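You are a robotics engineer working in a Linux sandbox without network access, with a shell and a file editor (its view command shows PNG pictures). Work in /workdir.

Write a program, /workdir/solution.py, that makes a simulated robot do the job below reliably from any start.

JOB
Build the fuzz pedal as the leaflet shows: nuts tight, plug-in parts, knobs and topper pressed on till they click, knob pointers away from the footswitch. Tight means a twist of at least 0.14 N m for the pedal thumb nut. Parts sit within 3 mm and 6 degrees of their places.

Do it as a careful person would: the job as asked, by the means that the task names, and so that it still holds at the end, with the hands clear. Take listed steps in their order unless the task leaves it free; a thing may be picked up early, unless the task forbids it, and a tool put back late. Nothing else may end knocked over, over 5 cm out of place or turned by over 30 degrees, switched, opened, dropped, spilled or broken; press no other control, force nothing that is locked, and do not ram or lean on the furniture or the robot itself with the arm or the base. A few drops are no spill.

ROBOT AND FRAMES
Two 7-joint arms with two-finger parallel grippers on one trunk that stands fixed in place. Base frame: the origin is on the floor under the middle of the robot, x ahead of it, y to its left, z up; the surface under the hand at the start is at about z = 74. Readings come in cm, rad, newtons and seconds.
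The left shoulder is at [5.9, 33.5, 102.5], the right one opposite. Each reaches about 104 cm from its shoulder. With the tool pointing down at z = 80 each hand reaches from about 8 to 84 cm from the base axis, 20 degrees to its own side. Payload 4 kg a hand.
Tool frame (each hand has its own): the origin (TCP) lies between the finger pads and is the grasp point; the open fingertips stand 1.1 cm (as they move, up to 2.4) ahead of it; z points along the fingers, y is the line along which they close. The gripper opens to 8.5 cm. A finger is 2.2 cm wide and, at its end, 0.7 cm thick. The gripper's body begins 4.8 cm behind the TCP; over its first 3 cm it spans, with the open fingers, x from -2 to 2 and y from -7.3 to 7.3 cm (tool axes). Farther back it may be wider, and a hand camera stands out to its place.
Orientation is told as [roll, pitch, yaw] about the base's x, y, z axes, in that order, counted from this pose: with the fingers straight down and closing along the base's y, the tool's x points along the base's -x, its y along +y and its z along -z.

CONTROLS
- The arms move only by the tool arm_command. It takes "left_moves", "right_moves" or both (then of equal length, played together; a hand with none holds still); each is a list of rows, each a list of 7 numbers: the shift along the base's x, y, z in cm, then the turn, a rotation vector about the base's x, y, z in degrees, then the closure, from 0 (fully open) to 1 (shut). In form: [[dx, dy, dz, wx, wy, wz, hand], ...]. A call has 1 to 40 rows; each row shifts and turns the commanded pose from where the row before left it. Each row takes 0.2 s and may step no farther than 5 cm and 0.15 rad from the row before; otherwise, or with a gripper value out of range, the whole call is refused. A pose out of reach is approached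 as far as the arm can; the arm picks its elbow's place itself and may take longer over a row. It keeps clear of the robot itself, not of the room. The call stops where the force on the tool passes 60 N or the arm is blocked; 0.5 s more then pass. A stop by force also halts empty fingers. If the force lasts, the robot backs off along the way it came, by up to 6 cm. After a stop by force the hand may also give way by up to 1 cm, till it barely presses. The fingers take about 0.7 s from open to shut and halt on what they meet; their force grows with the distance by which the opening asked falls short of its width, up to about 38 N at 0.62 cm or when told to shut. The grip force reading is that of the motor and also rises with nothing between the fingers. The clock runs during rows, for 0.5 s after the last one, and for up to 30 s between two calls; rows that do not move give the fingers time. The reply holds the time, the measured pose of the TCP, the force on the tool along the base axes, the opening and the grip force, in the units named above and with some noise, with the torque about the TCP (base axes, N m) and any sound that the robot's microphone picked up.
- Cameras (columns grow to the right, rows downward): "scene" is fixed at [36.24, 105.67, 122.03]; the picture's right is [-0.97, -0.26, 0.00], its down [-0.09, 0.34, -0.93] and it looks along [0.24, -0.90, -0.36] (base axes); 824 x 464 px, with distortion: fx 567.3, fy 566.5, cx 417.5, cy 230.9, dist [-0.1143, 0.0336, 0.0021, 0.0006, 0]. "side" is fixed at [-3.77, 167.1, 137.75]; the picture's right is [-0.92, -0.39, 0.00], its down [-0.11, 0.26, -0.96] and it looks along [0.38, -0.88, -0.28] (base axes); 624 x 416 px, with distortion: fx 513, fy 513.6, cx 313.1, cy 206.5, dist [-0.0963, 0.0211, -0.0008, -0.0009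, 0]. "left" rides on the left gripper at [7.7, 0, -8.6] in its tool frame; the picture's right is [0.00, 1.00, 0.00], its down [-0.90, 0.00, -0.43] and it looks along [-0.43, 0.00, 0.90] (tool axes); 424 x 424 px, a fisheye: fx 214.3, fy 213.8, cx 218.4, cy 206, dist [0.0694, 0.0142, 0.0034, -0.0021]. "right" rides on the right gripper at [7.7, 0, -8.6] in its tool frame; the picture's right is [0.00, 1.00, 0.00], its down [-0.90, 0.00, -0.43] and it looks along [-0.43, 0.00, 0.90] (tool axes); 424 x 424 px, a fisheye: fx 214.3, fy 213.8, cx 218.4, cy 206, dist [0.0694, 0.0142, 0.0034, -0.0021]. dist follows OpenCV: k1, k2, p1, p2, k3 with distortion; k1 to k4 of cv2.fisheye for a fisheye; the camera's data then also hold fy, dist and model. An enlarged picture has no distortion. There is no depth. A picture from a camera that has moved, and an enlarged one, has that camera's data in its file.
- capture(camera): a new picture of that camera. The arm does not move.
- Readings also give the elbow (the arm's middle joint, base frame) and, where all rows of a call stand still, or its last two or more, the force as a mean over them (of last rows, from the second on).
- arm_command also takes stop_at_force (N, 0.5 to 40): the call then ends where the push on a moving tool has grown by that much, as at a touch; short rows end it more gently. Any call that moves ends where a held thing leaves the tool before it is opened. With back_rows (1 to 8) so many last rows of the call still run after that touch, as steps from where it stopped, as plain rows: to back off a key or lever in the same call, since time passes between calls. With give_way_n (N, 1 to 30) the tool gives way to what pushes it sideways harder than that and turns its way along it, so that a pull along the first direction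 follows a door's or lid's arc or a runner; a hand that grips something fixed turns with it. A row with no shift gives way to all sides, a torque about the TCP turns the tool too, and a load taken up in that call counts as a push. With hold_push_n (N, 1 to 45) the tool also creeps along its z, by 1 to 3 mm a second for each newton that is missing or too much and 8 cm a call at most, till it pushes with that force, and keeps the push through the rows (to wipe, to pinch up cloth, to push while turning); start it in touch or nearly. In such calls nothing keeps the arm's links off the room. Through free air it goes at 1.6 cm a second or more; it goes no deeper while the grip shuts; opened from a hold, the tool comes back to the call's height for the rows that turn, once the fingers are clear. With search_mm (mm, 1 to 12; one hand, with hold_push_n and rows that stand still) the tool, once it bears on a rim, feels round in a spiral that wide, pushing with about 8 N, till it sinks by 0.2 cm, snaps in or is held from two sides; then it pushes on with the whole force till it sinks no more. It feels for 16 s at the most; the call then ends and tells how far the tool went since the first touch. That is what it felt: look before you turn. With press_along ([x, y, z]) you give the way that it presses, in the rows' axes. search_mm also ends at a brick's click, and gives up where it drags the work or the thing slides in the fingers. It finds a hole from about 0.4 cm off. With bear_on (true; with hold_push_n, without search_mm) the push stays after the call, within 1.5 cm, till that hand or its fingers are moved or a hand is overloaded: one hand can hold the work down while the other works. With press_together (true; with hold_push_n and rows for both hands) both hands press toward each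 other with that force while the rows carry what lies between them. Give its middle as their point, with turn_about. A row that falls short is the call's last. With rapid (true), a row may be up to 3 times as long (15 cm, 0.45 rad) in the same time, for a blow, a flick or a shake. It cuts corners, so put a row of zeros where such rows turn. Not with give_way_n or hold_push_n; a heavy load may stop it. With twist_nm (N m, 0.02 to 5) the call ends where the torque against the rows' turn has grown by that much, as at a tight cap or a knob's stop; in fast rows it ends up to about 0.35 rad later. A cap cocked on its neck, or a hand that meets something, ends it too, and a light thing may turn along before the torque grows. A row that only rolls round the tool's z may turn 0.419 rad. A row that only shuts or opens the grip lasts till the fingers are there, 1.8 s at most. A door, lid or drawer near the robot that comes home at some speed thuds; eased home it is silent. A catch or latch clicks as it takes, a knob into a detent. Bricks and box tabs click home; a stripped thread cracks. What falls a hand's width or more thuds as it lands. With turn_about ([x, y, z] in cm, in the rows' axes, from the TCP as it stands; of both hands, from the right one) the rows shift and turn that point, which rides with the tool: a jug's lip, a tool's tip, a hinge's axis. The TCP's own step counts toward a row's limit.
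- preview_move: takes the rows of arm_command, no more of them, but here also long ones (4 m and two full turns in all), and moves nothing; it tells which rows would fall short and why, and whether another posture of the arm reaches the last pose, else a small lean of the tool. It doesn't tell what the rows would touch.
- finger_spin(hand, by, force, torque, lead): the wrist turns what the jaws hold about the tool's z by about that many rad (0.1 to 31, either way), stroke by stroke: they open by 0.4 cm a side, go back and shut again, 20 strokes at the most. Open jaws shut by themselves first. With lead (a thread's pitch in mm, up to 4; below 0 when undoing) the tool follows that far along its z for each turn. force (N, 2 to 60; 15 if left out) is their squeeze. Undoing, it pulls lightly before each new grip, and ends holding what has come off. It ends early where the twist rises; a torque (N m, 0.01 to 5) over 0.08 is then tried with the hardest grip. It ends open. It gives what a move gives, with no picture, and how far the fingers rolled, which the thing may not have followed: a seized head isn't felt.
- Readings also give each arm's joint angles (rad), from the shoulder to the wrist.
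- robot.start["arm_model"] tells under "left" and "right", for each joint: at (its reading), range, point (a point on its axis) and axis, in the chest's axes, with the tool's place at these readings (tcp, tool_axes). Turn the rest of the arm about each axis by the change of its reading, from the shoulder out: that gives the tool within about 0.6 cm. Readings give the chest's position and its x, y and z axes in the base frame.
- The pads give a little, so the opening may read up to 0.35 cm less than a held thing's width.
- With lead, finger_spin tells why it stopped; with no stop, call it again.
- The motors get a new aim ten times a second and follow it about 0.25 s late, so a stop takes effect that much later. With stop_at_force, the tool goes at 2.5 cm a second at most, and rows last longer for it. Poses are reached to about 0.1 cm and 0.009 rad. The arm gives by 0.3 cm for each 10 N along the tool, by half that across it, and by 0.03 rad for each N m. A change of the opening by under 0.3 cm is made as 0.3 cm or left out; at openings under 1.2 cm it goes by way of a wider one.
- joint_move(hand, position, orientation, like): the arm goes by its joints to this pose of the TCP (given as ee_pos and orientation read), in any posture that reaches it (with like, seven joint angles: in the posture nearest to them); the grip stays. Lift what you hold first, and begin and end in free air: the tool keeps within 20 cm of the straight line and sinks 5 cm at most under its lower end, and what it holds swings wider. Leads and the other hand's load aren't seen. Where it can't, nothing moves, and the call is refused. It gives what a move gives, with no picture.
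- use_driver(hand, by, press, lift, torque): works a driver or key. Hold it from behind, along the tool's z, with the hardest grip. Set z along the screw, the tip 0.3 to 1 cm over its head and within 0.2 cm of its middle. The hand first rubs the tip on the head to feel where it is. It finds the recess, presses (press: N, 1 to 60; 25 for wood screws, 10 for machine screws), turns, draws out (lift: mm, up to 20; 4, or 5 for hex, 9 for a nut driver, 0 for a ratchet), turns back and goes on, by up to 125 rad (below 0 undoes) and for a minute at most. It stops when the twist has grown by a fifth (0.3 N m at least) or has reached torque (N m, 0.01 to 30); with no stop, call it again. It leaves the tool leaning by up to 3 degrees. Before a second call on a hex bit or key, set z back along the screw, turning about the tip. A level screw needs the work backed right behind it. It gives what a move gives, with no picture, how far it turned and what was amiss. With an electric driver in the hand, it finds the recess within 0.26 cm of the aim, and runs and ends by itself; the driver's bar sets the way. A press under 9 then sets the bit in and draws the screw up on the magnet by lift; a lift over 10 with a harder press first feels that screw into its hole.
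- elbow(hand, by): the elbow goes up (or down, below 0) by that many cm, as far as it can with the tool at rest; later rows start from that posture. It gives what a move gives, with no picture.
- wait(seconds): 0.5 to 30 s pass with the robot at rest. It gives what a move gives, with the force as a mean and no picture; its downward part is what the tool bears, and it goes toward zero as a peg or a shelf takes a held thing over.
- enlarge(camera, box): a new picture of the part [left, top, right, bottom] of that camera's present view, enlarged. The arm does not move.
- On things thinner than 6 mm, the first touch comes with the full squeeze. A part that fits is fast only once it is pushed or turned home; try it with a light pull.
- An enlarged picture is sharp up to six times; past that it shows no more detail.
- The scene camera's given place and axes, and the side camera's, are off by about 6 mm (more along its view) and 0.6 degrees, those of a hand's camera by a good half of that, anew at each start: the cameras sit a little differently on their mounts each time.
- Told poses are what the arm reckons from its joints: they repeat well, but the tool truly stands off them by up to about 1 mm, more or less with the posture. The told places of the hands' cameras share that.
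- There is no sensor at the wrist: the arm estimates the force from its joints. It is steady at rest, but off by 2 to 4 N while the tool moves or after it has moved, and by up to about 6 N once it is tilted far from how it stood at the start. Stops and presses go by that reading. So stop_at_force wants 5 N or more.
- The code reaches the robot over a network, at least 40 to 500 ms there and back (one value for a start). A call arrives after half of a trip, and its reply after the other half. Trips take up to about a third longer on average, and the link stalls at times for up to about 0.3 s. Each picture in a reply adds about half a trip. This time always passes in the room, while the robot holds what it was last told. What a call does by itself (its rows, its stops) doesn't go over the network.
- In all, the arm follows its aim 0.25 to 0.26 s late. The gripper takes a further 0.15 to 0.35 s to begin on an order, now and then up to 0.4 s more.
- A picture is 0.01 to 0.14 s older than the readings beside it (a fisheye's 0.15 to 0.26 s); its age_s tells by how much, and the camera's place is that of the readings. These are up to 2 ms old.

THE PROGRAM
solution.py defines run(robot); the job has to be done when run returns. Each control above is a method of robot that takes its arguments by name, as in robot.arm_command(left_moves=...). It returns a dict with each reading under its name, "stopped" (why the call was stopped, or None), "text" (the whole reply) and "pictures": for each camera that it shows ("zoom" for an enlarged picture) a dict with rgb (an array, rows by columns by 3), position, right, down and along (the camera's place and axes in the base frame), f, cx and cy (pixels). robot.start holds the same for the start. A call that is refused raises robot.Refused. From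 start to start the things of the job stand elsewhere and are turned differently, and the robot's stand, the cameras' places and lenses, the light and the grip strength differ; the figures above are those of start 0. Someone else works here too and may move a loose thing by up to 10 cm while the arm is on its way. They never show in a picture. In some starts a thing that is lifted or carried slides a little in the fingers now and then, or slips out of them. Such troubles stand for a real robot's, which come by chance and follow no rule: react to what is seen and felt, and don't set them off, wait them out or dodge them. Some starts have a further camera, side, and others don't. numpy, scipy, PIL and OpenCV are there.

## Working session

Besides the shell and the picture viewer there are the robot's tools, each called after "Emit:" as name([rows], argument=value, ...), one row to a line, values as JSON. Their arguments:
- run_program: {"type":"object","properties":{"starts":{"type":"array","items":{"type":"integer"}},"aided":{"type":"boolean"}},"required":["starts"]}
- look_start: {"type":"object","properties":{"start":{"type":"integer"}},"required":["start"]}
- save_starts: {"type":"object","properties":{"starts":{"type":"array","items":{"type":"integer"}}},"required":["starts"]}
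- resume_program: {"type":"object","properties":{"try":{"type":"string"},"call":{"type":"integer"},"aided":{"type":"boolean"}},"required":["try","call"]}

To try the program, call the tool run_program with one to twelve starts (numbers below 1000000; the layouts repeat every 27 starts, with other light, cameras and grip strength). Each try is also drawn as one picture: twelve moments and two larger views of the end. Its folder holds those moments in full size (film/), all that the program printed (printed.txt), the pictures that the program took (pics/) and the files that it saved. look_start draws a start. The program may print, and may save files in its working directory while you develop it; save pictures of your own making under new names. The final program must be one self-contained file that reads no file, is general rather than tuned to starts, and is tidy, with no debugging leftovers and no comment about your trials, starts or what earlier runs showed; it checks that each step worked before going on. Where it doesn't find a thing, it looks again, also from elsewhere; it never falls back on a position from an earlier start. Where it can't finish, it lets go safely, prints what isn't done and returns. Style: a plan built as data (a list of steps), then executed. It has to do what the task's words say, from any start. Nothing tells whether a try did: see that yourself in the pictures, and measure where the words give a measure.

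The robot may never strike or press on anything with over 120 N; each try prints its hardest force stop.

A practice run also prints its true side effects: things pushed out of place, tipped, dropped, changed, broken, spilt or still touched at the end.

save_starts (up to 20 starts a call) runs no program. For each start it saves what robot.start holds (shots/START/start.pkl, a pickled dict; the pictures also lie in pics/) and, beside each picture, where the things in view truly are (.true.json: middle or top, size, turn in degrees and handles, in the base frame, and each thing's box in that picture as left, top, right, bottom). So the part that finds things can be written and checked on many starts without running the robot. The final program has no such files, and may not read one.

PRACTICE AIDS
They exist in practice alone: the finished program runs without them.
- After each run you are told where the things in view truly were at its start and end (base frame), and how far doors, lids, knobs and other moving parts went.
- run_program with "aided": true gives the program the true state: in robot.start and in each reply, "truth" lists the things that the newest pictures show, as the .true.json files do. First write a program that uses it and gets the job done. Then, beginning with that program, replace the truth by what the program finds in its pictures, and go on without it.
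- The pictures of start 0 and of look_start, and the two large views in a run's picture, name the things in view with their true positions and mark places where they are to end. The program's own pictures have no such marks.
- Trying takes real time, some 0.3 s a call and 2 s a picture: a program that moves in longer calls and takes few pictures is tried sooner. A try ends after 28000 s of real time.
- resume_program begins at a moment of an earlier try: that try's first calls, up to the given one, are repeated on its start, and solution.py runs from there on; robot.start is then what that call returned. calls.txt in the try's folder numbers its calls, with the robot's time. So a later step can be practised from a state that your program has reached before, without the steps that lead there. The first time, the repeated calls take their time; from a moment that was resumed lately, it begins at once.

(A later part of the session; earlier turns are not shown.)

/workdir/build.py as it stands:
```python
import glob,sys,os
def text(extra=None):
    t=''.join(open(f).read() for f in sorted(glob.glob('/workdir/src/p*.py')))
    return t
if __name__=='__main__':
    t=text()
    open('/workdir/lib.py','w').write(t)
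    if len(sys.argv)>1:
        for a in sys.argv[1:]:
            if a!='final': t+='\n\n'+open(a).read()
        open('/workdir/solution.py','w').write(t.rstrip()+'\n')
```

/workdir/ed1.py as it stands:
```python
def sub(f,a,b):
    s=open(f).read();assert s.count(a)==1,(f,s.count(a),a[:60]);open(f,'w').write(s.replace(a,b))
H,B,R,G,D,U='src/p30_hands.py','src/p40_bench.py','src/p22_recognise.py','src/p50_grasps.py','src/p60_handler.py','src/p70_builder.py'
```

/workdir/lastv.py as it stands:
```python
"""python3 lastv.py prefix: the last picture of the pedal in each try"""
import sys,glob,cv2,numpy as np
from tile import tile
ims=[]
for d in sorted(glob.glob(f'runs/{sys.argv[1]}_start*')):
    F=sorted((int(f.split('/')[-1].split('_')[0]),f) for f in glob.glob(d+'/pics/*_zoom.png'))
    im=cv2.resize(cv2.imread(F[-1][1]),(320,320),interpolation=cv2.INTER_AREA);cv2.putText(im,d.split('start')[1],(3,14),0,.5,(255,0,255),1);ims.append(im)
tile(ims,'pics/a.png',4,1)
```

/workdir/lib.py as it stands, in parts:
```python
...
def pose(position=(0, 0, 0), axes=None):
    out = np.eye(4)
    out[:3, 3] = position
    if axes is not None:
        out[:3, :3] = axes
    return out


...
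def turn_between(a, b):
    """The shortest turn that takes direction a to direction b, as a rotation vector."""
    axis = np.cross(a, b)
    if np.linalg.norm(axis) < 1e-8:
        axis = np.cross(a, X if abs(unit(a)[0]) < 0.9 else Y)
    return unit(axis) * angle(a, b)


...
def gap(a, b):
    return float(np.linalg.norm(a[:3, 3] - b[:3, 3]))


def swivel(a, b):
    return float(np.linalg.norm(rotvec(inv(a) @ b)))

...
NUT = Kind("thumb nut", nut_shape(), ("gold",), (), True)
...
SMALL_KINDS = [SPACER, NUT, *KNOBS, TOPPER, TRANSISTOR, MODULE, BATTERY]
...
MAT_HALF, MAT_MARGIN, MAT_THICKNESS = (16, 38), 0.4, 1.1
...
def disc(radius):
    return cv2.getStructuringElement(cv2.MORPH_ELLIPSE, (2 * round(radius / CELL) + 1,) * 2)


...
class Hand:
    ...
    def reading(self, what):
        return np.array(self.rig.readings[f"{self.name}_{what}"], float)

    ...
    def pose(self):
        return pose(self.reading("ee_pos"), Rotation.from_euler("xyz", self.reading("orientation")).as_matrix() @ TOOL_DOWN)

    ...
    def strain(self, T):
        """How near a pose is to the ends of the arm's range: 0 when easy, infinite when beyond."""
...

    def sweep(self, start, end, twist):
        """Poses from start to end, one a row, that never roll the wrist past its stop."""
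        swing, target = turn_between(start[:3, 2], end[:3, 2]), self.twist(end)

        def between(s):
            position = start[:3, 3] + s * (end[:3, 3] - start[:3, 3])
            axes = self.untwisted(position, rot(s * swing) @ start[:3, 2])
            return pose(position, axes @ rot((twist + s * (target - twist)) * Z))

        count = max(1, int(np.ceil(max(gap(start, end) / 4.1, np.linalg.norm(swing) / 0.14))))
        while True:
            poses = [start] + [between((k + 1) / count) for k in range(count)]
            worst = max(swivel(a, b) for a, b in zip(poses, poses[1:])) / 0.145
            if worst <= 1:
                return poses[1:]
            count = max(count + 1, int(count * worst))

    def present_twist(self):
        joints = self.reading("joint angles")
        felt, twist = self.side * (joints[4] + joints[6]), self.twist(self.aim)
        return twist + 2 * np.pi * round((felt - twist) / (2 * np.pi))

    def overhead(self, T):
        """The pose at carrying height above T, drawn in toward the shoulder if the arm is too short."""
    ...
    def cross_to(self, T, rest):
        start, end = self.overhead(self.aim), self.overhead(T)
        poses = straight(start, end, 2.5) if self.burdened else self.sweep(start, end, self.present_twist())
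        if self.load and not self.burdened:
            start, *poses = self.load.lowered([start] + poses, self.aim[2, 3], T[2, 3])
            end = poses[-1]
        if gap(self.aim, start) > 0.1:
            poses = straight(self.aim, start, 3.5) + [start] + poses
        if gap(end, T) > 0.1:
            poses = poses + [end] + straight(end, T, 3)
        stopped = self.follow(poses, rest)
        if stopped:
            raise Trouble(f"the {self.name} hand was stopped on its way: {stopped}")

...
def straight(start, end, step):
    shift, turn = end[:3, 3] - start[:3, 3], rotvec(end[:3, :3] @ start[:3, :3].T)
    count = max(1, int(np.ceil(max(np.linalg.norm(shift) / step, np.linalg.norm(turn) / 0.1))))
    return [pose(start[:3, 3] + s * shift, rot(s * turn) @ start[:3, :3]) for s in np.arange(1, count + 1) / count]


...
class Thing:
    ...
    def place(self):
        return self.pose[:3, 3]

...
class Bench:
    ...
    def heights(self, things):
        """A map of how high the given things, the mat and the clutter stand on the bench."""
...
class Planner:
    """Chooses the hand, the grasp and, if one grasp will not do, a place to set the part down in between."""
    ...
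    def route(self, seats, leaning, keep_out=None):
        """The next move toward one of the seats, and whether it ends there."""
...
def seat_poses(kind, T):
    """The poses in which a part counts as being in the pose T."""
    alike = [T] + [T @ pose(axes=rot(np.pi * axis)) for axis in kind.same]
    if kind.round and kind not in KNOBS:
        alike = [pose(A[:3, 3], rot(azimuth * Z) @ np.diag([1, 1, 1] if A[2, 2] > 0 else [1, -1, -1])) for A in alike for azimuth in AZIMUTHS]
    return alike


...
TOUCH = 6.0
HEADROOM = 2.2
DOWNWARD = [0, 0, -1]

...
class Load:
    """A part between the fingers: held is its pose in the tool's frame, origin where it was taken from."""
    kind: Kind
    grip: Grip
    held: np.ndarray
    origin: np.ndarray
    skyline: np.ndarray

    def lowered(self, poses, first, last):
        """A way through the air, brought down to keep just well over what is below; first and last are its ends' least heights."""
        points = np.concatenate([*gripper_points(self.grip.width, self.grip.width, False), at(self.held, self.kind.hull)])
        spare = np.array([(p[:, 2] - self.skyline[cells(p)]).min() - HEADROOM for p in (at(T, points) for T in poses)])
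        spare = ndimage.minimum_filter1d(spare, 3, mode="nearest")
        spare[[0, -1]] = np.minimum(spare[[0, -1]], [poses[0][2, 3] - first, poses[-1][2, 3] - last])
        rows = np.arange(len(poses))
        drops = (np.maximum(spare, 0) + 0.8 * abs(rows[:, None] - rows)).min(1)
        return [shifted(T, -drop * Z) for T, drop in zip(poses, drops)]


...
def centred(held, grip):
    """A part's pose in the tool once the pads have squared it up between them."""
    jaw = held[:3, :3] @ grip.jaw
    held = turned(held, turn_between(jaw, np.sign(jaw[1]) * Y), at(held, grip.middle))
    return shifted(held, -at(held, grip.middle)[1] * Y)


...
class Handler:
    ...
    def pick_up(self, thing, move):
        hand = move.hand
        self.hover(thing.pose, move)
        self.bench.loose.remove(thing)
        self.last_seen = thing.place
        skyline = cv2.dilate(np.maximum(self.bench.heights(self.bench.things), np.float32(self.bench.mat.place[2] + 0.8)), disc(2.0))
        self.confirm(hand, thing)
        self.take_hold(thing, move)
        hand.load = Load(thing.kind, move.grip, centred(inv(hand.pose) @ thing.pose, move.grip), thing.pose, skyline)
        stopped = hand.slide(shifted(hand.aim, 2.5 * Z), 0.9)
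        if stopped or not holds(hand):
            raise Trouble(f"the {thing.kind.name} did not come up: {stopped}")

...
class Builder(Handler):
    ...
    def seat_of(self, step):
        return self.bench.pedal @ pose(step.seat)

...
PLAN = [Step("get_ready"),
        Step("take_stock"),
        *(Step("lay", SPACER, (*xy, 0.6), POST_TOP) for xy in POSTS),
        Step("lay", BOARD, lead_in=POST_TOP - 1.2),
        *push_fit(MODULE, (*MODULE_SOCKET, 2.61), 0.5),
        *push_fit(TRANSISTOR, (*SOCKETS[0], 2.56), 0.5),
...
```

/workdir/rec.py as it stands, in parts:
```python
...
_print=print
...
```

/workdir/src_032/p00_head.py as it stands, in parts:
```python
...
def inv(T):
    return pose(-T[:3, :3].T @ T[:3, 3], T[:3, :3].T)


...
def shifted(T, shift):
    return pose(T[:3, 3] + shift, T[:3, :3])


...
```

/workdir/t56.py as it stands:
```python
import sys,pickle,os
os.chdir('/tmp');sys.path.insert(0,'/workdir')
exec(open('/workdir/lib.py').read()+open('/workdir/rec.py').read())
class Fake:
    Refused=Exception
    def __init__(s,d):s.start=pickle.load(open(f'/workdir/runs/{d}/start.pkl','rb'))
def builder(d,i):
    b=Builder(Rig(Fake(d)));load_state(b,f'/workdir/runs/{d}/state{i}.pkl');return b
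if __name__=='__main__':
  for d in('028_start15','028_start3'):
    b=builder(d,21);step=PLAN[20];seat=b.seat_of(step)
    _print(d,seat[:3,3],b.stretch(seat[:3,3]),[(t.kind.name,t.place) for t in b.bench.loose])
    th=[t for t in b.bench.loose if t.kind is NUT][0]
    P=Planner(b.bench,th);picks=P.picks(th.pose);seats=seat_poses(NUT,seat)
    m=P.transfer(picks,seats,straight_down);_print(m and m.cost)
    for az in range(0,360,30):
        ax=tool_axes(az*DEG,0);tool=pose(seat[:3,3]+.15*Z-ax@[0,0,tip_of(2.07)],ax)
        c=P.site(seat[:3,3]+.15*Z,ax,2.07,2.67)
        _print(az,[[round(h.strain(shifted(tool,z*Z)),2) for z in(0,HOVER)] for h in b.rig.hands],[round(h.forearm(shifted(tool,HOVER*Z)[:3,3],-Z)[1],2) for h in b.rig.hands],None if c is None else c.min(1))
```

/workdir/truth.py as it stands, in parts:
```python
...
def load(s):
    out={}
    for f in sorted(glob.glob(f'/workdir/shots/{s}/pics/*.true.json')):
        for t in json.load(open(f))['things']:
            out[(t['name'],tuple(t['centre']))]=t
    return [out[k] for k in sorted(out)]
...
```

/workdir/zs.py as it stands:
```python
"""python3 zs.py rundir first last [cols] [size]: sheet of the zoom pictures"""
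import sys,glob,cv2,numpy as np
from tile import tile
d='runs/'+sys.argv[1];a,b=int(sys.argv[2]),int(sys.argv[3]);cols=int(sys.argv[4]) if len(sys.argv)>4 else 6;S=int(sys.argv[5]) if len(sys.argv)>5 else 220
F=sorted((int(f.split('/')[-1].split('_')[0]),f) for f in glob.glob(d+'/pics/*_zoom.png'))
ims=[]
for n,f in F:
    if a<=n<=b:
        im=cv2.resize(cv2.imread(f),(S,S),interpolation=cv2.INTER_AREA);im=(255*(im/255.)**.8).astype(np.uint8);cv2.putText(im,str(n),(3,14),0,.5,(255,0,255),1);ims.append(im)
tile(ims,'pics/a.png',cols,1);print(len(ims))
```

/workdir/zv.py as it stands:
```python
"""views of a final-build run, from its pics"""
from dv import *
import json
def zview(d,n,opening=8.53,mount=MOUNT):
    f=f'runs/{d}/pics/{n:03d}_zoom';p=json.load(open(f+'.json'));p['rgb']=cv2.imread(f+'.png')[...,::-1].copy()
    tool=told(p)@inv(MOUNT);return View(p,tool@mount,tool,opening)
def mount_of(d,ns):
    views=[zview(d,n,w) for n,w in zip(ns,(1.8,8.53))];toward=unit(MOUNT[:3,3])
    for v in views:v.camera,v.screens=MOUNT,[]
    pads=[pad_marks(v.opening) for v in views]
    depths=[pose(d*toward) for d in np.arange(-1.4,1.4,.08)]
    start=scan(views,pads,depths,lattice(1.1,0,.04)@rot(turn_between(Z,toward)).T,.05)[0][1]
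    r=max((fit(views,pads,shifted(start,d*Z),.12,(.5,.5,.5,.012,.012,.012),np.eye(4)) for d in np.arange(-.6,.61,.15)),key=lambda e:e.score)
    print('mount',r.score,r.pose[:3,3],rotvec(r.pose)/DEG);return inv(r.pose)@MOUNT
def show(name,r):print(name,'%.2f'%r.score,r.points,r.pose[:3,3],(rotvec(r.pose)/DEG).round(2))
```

View /workdir/pics/b.png

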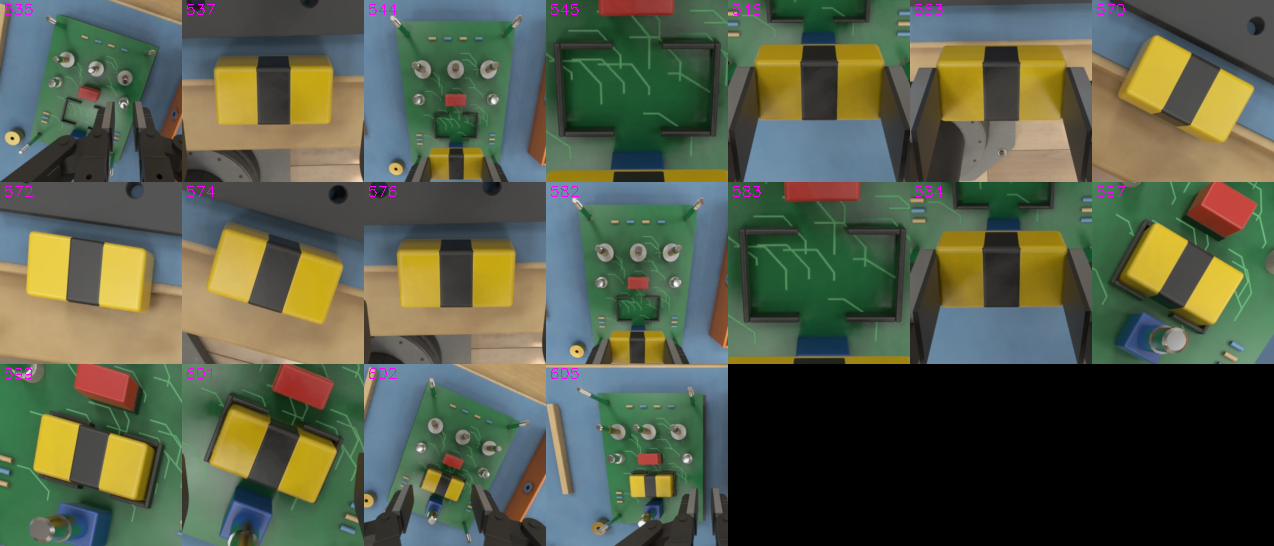

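View /workdir/pics/a.png

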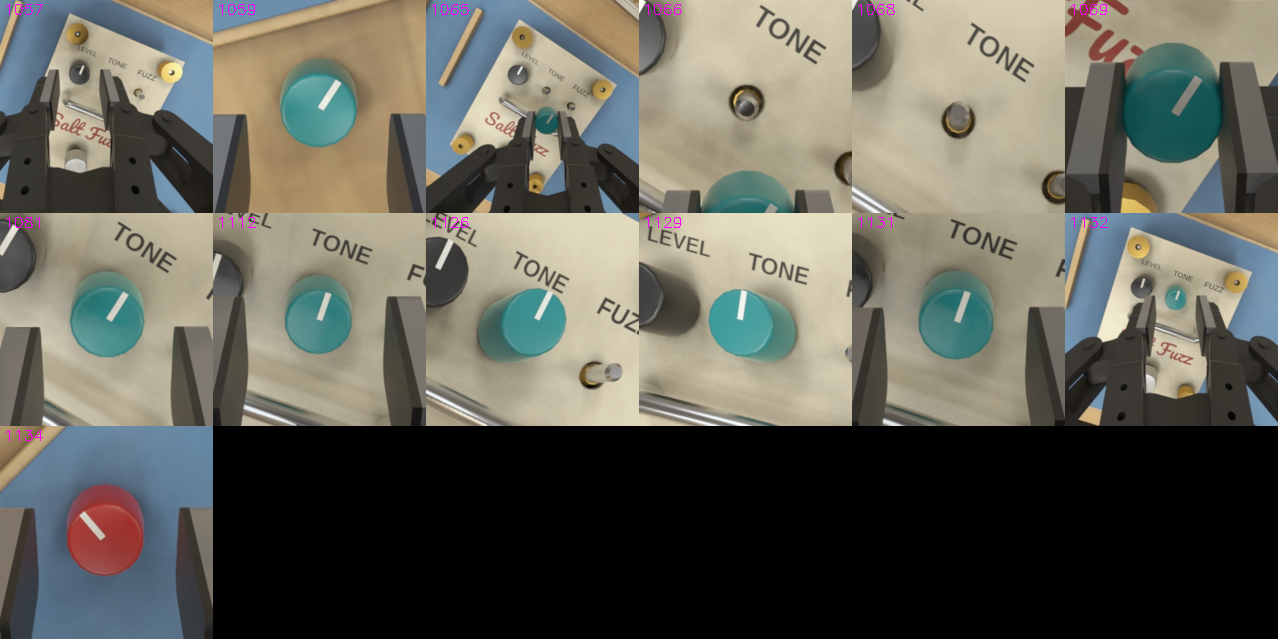

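```bash
cd /workdir && cat > /tmp/e.py <<'E'
import sys; sys.path.insert(0,'/workdir')
from ed1 import *
sub(H,'''        poses = straight(start, end, 2.5) if self.burdened else self.sweep(start, end, self.present_twist())
        if self.load and not self.burdened:
            start, *poses = self.load.lowered([start] + poses, self.aim[2, 3], T[2, 3])
            end = poses[-1]
''','''        if self.load and not self.burdened:
            inland = self.overhead(self.load.inland(start))
            way = [start] + straight(start, inland, 3) + self.sweep(inland, end, self.present_twist())
            start, *poses = self.load.lowered(way, self.aim[2, 3], T[2, 3])
            end = poses[-1]
        else:
            poses = straight(start, end, 2.5) if self.burdened else self.sweep(start, end, self.present_twist())
''')
sub(D,'''    """A part between the fingers: held is its pose in the tool's frame, origin where it was taken from."""
''','''    """A part between the fingers: held is its pose in the tool's frame, origin where it was taken from.

    It is carried over the skyline, and no nearer to the table's front edge than the lane's x.
    """
''')
sub(D,'''    skyline: np.ndarray

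''','''    skyline: np.ndarray
    lane: float

    def inland(self, tool):
        return shifted(tool, max(0.0, self.lane - (tool @ self.held)[0, 3]) * X)

''')
sub(D,'''        hand.load = Load(thing.kind, move.grip, centred(inv(hand.pose) @ thing.pose, move.grip), thing.pose, skyline)
''','''        held = centred(inv(hand.pose) @ thing.pose, move.grip)
        hand.load = Load(thing.kind, move.grip, held, thing.pose, skyline, self.bench.mat.place[0] - MAT_HALF[0] + LANE)
''')
sub(D,'HEADROOM = 2.2\n','HEADROOM, LANE = 2.2, 8.0\n')
E
python3 /tmp/e.py; python3 build.py; grep -n "Load(" src/*.py *.py | grep -v "^lib\|^solution\|^final"; sed -n 28,100p src/p00_head.py | grep -n "def " 
```

```text
src/p60_handler.py:135:        hand.load = Load(thing.kind, move.grip, held, thing.pose, skyline, self.bench.mat.place[0] - MAT_HALF[0] + LANE)
e6.py:58:            m.hand.load=Load(step.kind,m.grip,centred(inv(m.hand.pose)@shifted(T,1.5*Z),m.grip),T)
t57.py:17:    load=Load(th.kind,m.grip,m.held,th.pose,sky)
1:def rot(vector):
5:def rotvec(matrix):
9:def pose(position=(0, 0, 0), axes=None):
17:def inv(T):
21:def at(T, points):
25:def shifted(T, shift):
29:def turned(T, vector, about):
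34:def angle(a, b):
38:def turn_between(a, b):
46:def heading(yaw):
50:def yaw_of(v):
54:def wrap(a):
58:def flat(v):
62:def level(T):
66:def gap(a, b):
70:def swivel(a, b):
```

```bash
cd /workdir && cat > /tmp/e.py <<'E'
import sys; sys.path.insert(0,'/workdir')
from ed1 import *
sub(H,'''    def sweep(self, start, end, twist):
        """Poses from start to end, one a row, that never roll the wrist past its stop."""
        swing, target = turn_between(start[:3, 2], end[:3, 2]), self.twist(end)
''','''    def sweep(self, start, end):
        """Poses from start, which is near the present pose, to end, one a row, that never roll the wrist past its stop."""
        joints, twist, target = self.reading("joint angles"), self.twist(start), self.twist(end)
        twist += 2 * np.pi * round((self.side * (joints[4] + joints[6]) - twist) / (2 * np.pi))
        swing = turn_between(start[:3, 2], end[:3, 2])
''')
sub(H,'''            if worst <= 1:
                return poses[1:]
''','''            if worst <= 1 or count > 200:
                return poses[1:]
''')
sub(H,'''    def present_twist(self):
        joints = self.reading("joint angles")
        felt, twist = self.side * (joints[4] + joints[6]), self.twist(self.aim)
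        return twist + 2 * np.pi * round((felt - twist) / (2 * np.pi))

''','')
s=open(H).read().replace(', self.present_twist())',')');open(H,'w').write(s)
E
python3 /tmp/e.py; python3 build.py; grep -n "sweep\|present_twist" lib.py; cat t57.py
```

```text
941:    def sweep(self, start, end):
1020:            self.follow(self.sweep(self.aim, self.home))
1030:            way = [start] + straight(start, inland, 3) + self.sweep(inland, end)
1034:            poses = straight(start, end, 2.5) if self.burdened else self.sweep(start, end)
from t56 import *
from t56 import _print,_time
import time
for d in('028_start15','028_start3'):
    b=builder(d,21);step=PLAN[20];seat=b.seat_of(step)
    _print(d,seat[:3,3],b.stretch(seat[:3,3]),[(t.kind.name,t.place) for t in b.bench.loose])
    th=[t for t in b.bench.loose if t.kind is NUT][0]
    for it in range(3):
        t=time.time()
        m,final=Planner(b.bench,th).route(seat_poses(NUT,seat),straight_down)
        _print('  ',m and desc(m,th.pose),m and m.target[:3,3],final,'%.1fs'%(time.time()-t))
        if final or not m:break
        th.pose=shifted(m.target,-.15*Z)
    # lowered carry
    hand=m.hand;bench=b.bench;bench.loose.remove(th)
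    sky=cv2.dilate(np.maximum(bench.heights(bench.things), np.float32(bench.mat.place[2] + 0.8)), disc(2.0))
    load=Load(th.kind,m.grip,m.held,th.pose,sky)
    a=shifted(th.pose@inv(m.held),2.5*Z);T=shifted(m.target@inv(m.held),4*Z)
    start,end=hand.overhead(a),hand.overhead(T)
    poses=hand.sweep(start,end,hand.twist(start))
    t=time.time();low=load.lowered([start]+poses,a[2,3],T[2,3]);_print('lowered %.2fs'%(time.time()-t),a[:3,3],T[:3,3])
    for P,Q in zip([low[0]]+low,low):_print('    ',Q[:3,3],'step %.1f'%gap(P,Q))
```

```bash
cd /workdir && cat > t76.py <<'E'
from t56 import *
from t56 import _print
import glob
worst=[0,0,0]
for d in sorted(glob.glob('/workdir/runs/029_*'))[:6]:
    d=d.split('/')[-1];b=builder(d,2);bench=b.bench
    for step in PLAN:
        if step.kind not in SMALL_KINDS or not step.lead_in:continue
        ths=[t for t in bench.loose if t.kind is step.kind and not getattr(t,'done',0)]
        if not ths:continue
        th=ths[0];th.done=1
        if th.place[0]>56:continue
        m,final=Planner(bench,th).route(seat_poses(th.kind,b.seat_of(step)),straight_down if th.kind is NUT else in_good_view)
        if not m:continue
        hand=m.hand
        sky=cv2.dilate(np.maximum(bench.heights([t for t in bench.things if t is not th]),np.float32(bench.mat.place[2]+.8)),disc(2.0))
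        hand.load=Load(th.kind,m.grip,m.held,th.pose,sky,bench.mat.place[0]-16+LANE)
        hand.aim=shifted(th.pose@inv(m.held),2.5*Z);T=shifted(m.target@inv(m.held),4*Z)
        j=np.zeros(7);j[6]=hand.side*hand.twist(hand.aim);b.rig.readings[hand.name+'_joint angles']=j
        got=[];hand.follow=lambda poses,rest=0:got.extend(poses)
        hand.cross_to(T,0);P=[hand.aim]+got
        s=max(gap(a,c) for a,c in zip(P,P[1:]));w=max(swivel(a,c) for a,c in zip(P,P[1:]));st=max(hand.strain(p) for p in P)
        _print(d,th.kind.name[:8],hand.name[0],th.place.round(0),'rows',len(got),'step %.2f turn %.3f strain %.1f'%(s,w,st),' '.join('%.0f,%.0f,%.0f'%tuple((p@m.held)[:3,3]) for p in P[:8]))
        hand.load=None
E
python3 t76.py
```

```text
029_start110 battery l [ 53. -27.  76.] rows 14 step 3.68 turn 0.130 strain 0.6 53,-27,78 53,-27,80 53,-27,80 55,-26,81 57,-26,81 59,-25,82 61,-22,83 62,-18,84
029_start112 module r [52. -8. 75.] rows 23 step 2.95 turn 0.142 strain 0.0 52,-8,77 52,-8,79 52,-8,79 55,-8,79 58,-8,79 61,-8,79 61,-9,79 61,-9,79
029_start112 transist l [53.  7. 76.] rows 23 step 2.74 turn 0.138 strain 0.7 53,7,78 53,7,80 53,7,80 56,7,81 58,7,82 61,7,82 62,6,83 62,6,84
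029_start112 thumb nu l [53.  1. 76.] rows 22 step 2.65 turn 0.144 strain inf 53,1,78 53,1,79 53,1,79 56,1,79 58,1,79 61,1,80 61,2,80 61,3,80
029_start114 thumb nu r [54.  9. 76.] rows 14 step 2.31 turn 0.130 strain 0.1 54,9,78 54,9,79 54,9,79 56,9,79 59,9,79 61,9,79 62,7,80 62,5,80
029_start114 thumb nu l [54. -4. 76.] rows 19 step 2.60 turn 0.136 strain 0.2 54,-4,78 54,-4,79 54,-4,79 56,-4,79 59,-4,80 61,-4,80 61,-2,80 61,-0,79
029_start114 thumb nu l [ 51. -19.  75.] rows 19 step 2.87 turn 0.145 strain 0.4 51,-19,78 51,-19,79 51,-19,79 54,-18,79 56,-17,79 59,-17,79 59,-14,80 59,-11,80
029_start115 module r [54.  7. 76.] rows 18 step 2.60 turn 0.136 strain 0.9 54,7,78 54,7,81 54,7,81 55,5,81 57,5,81 58,4,82 59,4,82 60,3,83
029_start115 transist l [56. -8. 76.] rows 17 step 2.34 turn 0.142 strain 0.7 56,-8,78 56,-8,80 56,-8,80 58,-7,81 60,-7,82 61,-6,82 62,-5,83 63,-5,83
029_start115 battery l [ 51. -27.  75.] rows 29 step 2.59 turn 0.143 strain 0.0 51,-27,78 51,-27,79 51,-27,79 54,-27,79 56,-27,79 59,-27,79 61,-27,80 61,-24,80
029_start115 thumb nu r [52. 24. 75.] rows 14 step 2.87 turn 0.129 strain 0.4 52,24,77 52,24,79 52,24,79 54,24,79 57,24,79 59,24,79 61,24,80 62,21,80
029_start115 thumb nu l [52. -1. 75.] rows 20 step 2.52 turn 0.136 strain 0.0 52,-1,78 52,-1,79 52,-1,79 54,-1,79 56,-1,79 59,-1,79 61,-1,79 61,2,80
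029_start116 spacer l [52. -7. 75.] rows 21 step 2.42 turn 0.143 strain 0.0 52,-7,77 52,-7,79 52,-7,79 54,-7,79 56,-7,79 59,-7,79 61,-7,79 61,-6,79
029_start116 spacer r [53. 21. 76.] rows 16 step 4.02 turn 0.054 strain 0.5 53,21,78 53,21,79 53,21,79 55,20,79 57,19,80 59,18,81 60,15,82 61,11,83
029_start116 module r [ 51. -24.  75.] rows 31 step 2.54 turn 0.142 strain 0.0 51,-24,78 51,-24,79 51,-24,79 54,-24,79 56,-24,80 59,-24,81 61,-24,81 62,-23,82
029_start116 transist r [52. -1. 75.] rows 12 step 3.88 turn 0.140 strain 0.0 52,-1,77 52,-1,80 52,-1,82 52,-1,82 55,-1,83 58,-1,84 61,-1,85 64,-4,85
029_start116 thumb nu r [55. 16. 76.] rows 26 step 2.21 turn 0.140 strain 0.0 55,16,78 55,16,79 55,16,79 57,16,80 59,16,80 61,16,80 61,15,80 61,14,80
029_start116 thumb nu l [ 54. -16.  76.] rows 23 step 2.50 turn 0.144 strain 0.0 54,-16,78 54,-16,79 54,-16,79 56,-16,79 59,-16,79 61,-16,79 61,-15,79 61,-14,79
029_start117 spacer r [54. 23. 76.] rows 21 step 2.87 turn 0.139 strain 0.4 54,23,78 54,23,79 54,23,79 56,22,79 59,21,79 59,19,79 60,16,79 60,14,80
029_start117 module l [ 52. -12.  75.] rows 15 step 3.83 turn 0.092 strain 0.0 52,-12,78 52,-12,79 52,-12,79 55,-12,79 58,-12,80 61,-12,80 61,-8,80 61,-4,80
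029_start117 thumb nu r [52.  2. 75.] rows 30 step 2.30 turn 0.142 strain 0.2 52,2,77 52,2,79 52,2,79 54,2,79 56,2,79 59,2,79 61,2,79 61,2,80
```

```bash
cd /workdir && sed -i 's/\[:6\]:/[:12]:/; s/^        _print(d,th.kind.name/        if st>3:_print([round(hand.strain(p),1) for p in P]);hand.load.lane=0;got.clear();hand.cross_to(T,0);_print("direct",[round(hand.strain(p),1) for p in got])\n        if st>3:_print(d,th.kind.name/' t76.py && python3 t76.py
```

```text
[0.0, 0.0, 0.0, 0.0, 0.0, 0.0, 0.0, 0.0, 0.0, 0.0, 0.0, 0.1, 0.0, 0.0, 0.0, 0.1, 0.8, inf, 0.0, 0.0, 0.0, 0.0, 0.0]
direct [0.0, 0.0, 0.0, 0.0, 0.0, 0.0, 0.1, 0.1, 0.1, 0.1, 0.1, 0.1, 0.0, 0.3, 1.0, inf, 0.0, 0.0, 0.0, 0.0, 0.0]
029_start112 thumb nu l [53.  1. 76.] rows 21 step 2.65 turn 0.144 strain inf 53,1,78 53,1,79 53,1,79 56,1,79 58,1,79 61,1,80 61,2,80 61,3,80
```

```bash
cd /workdir && python3 build.py final && cp solution.py final_034.py && python3 -c "import solution"
```

```text
(no output)
```

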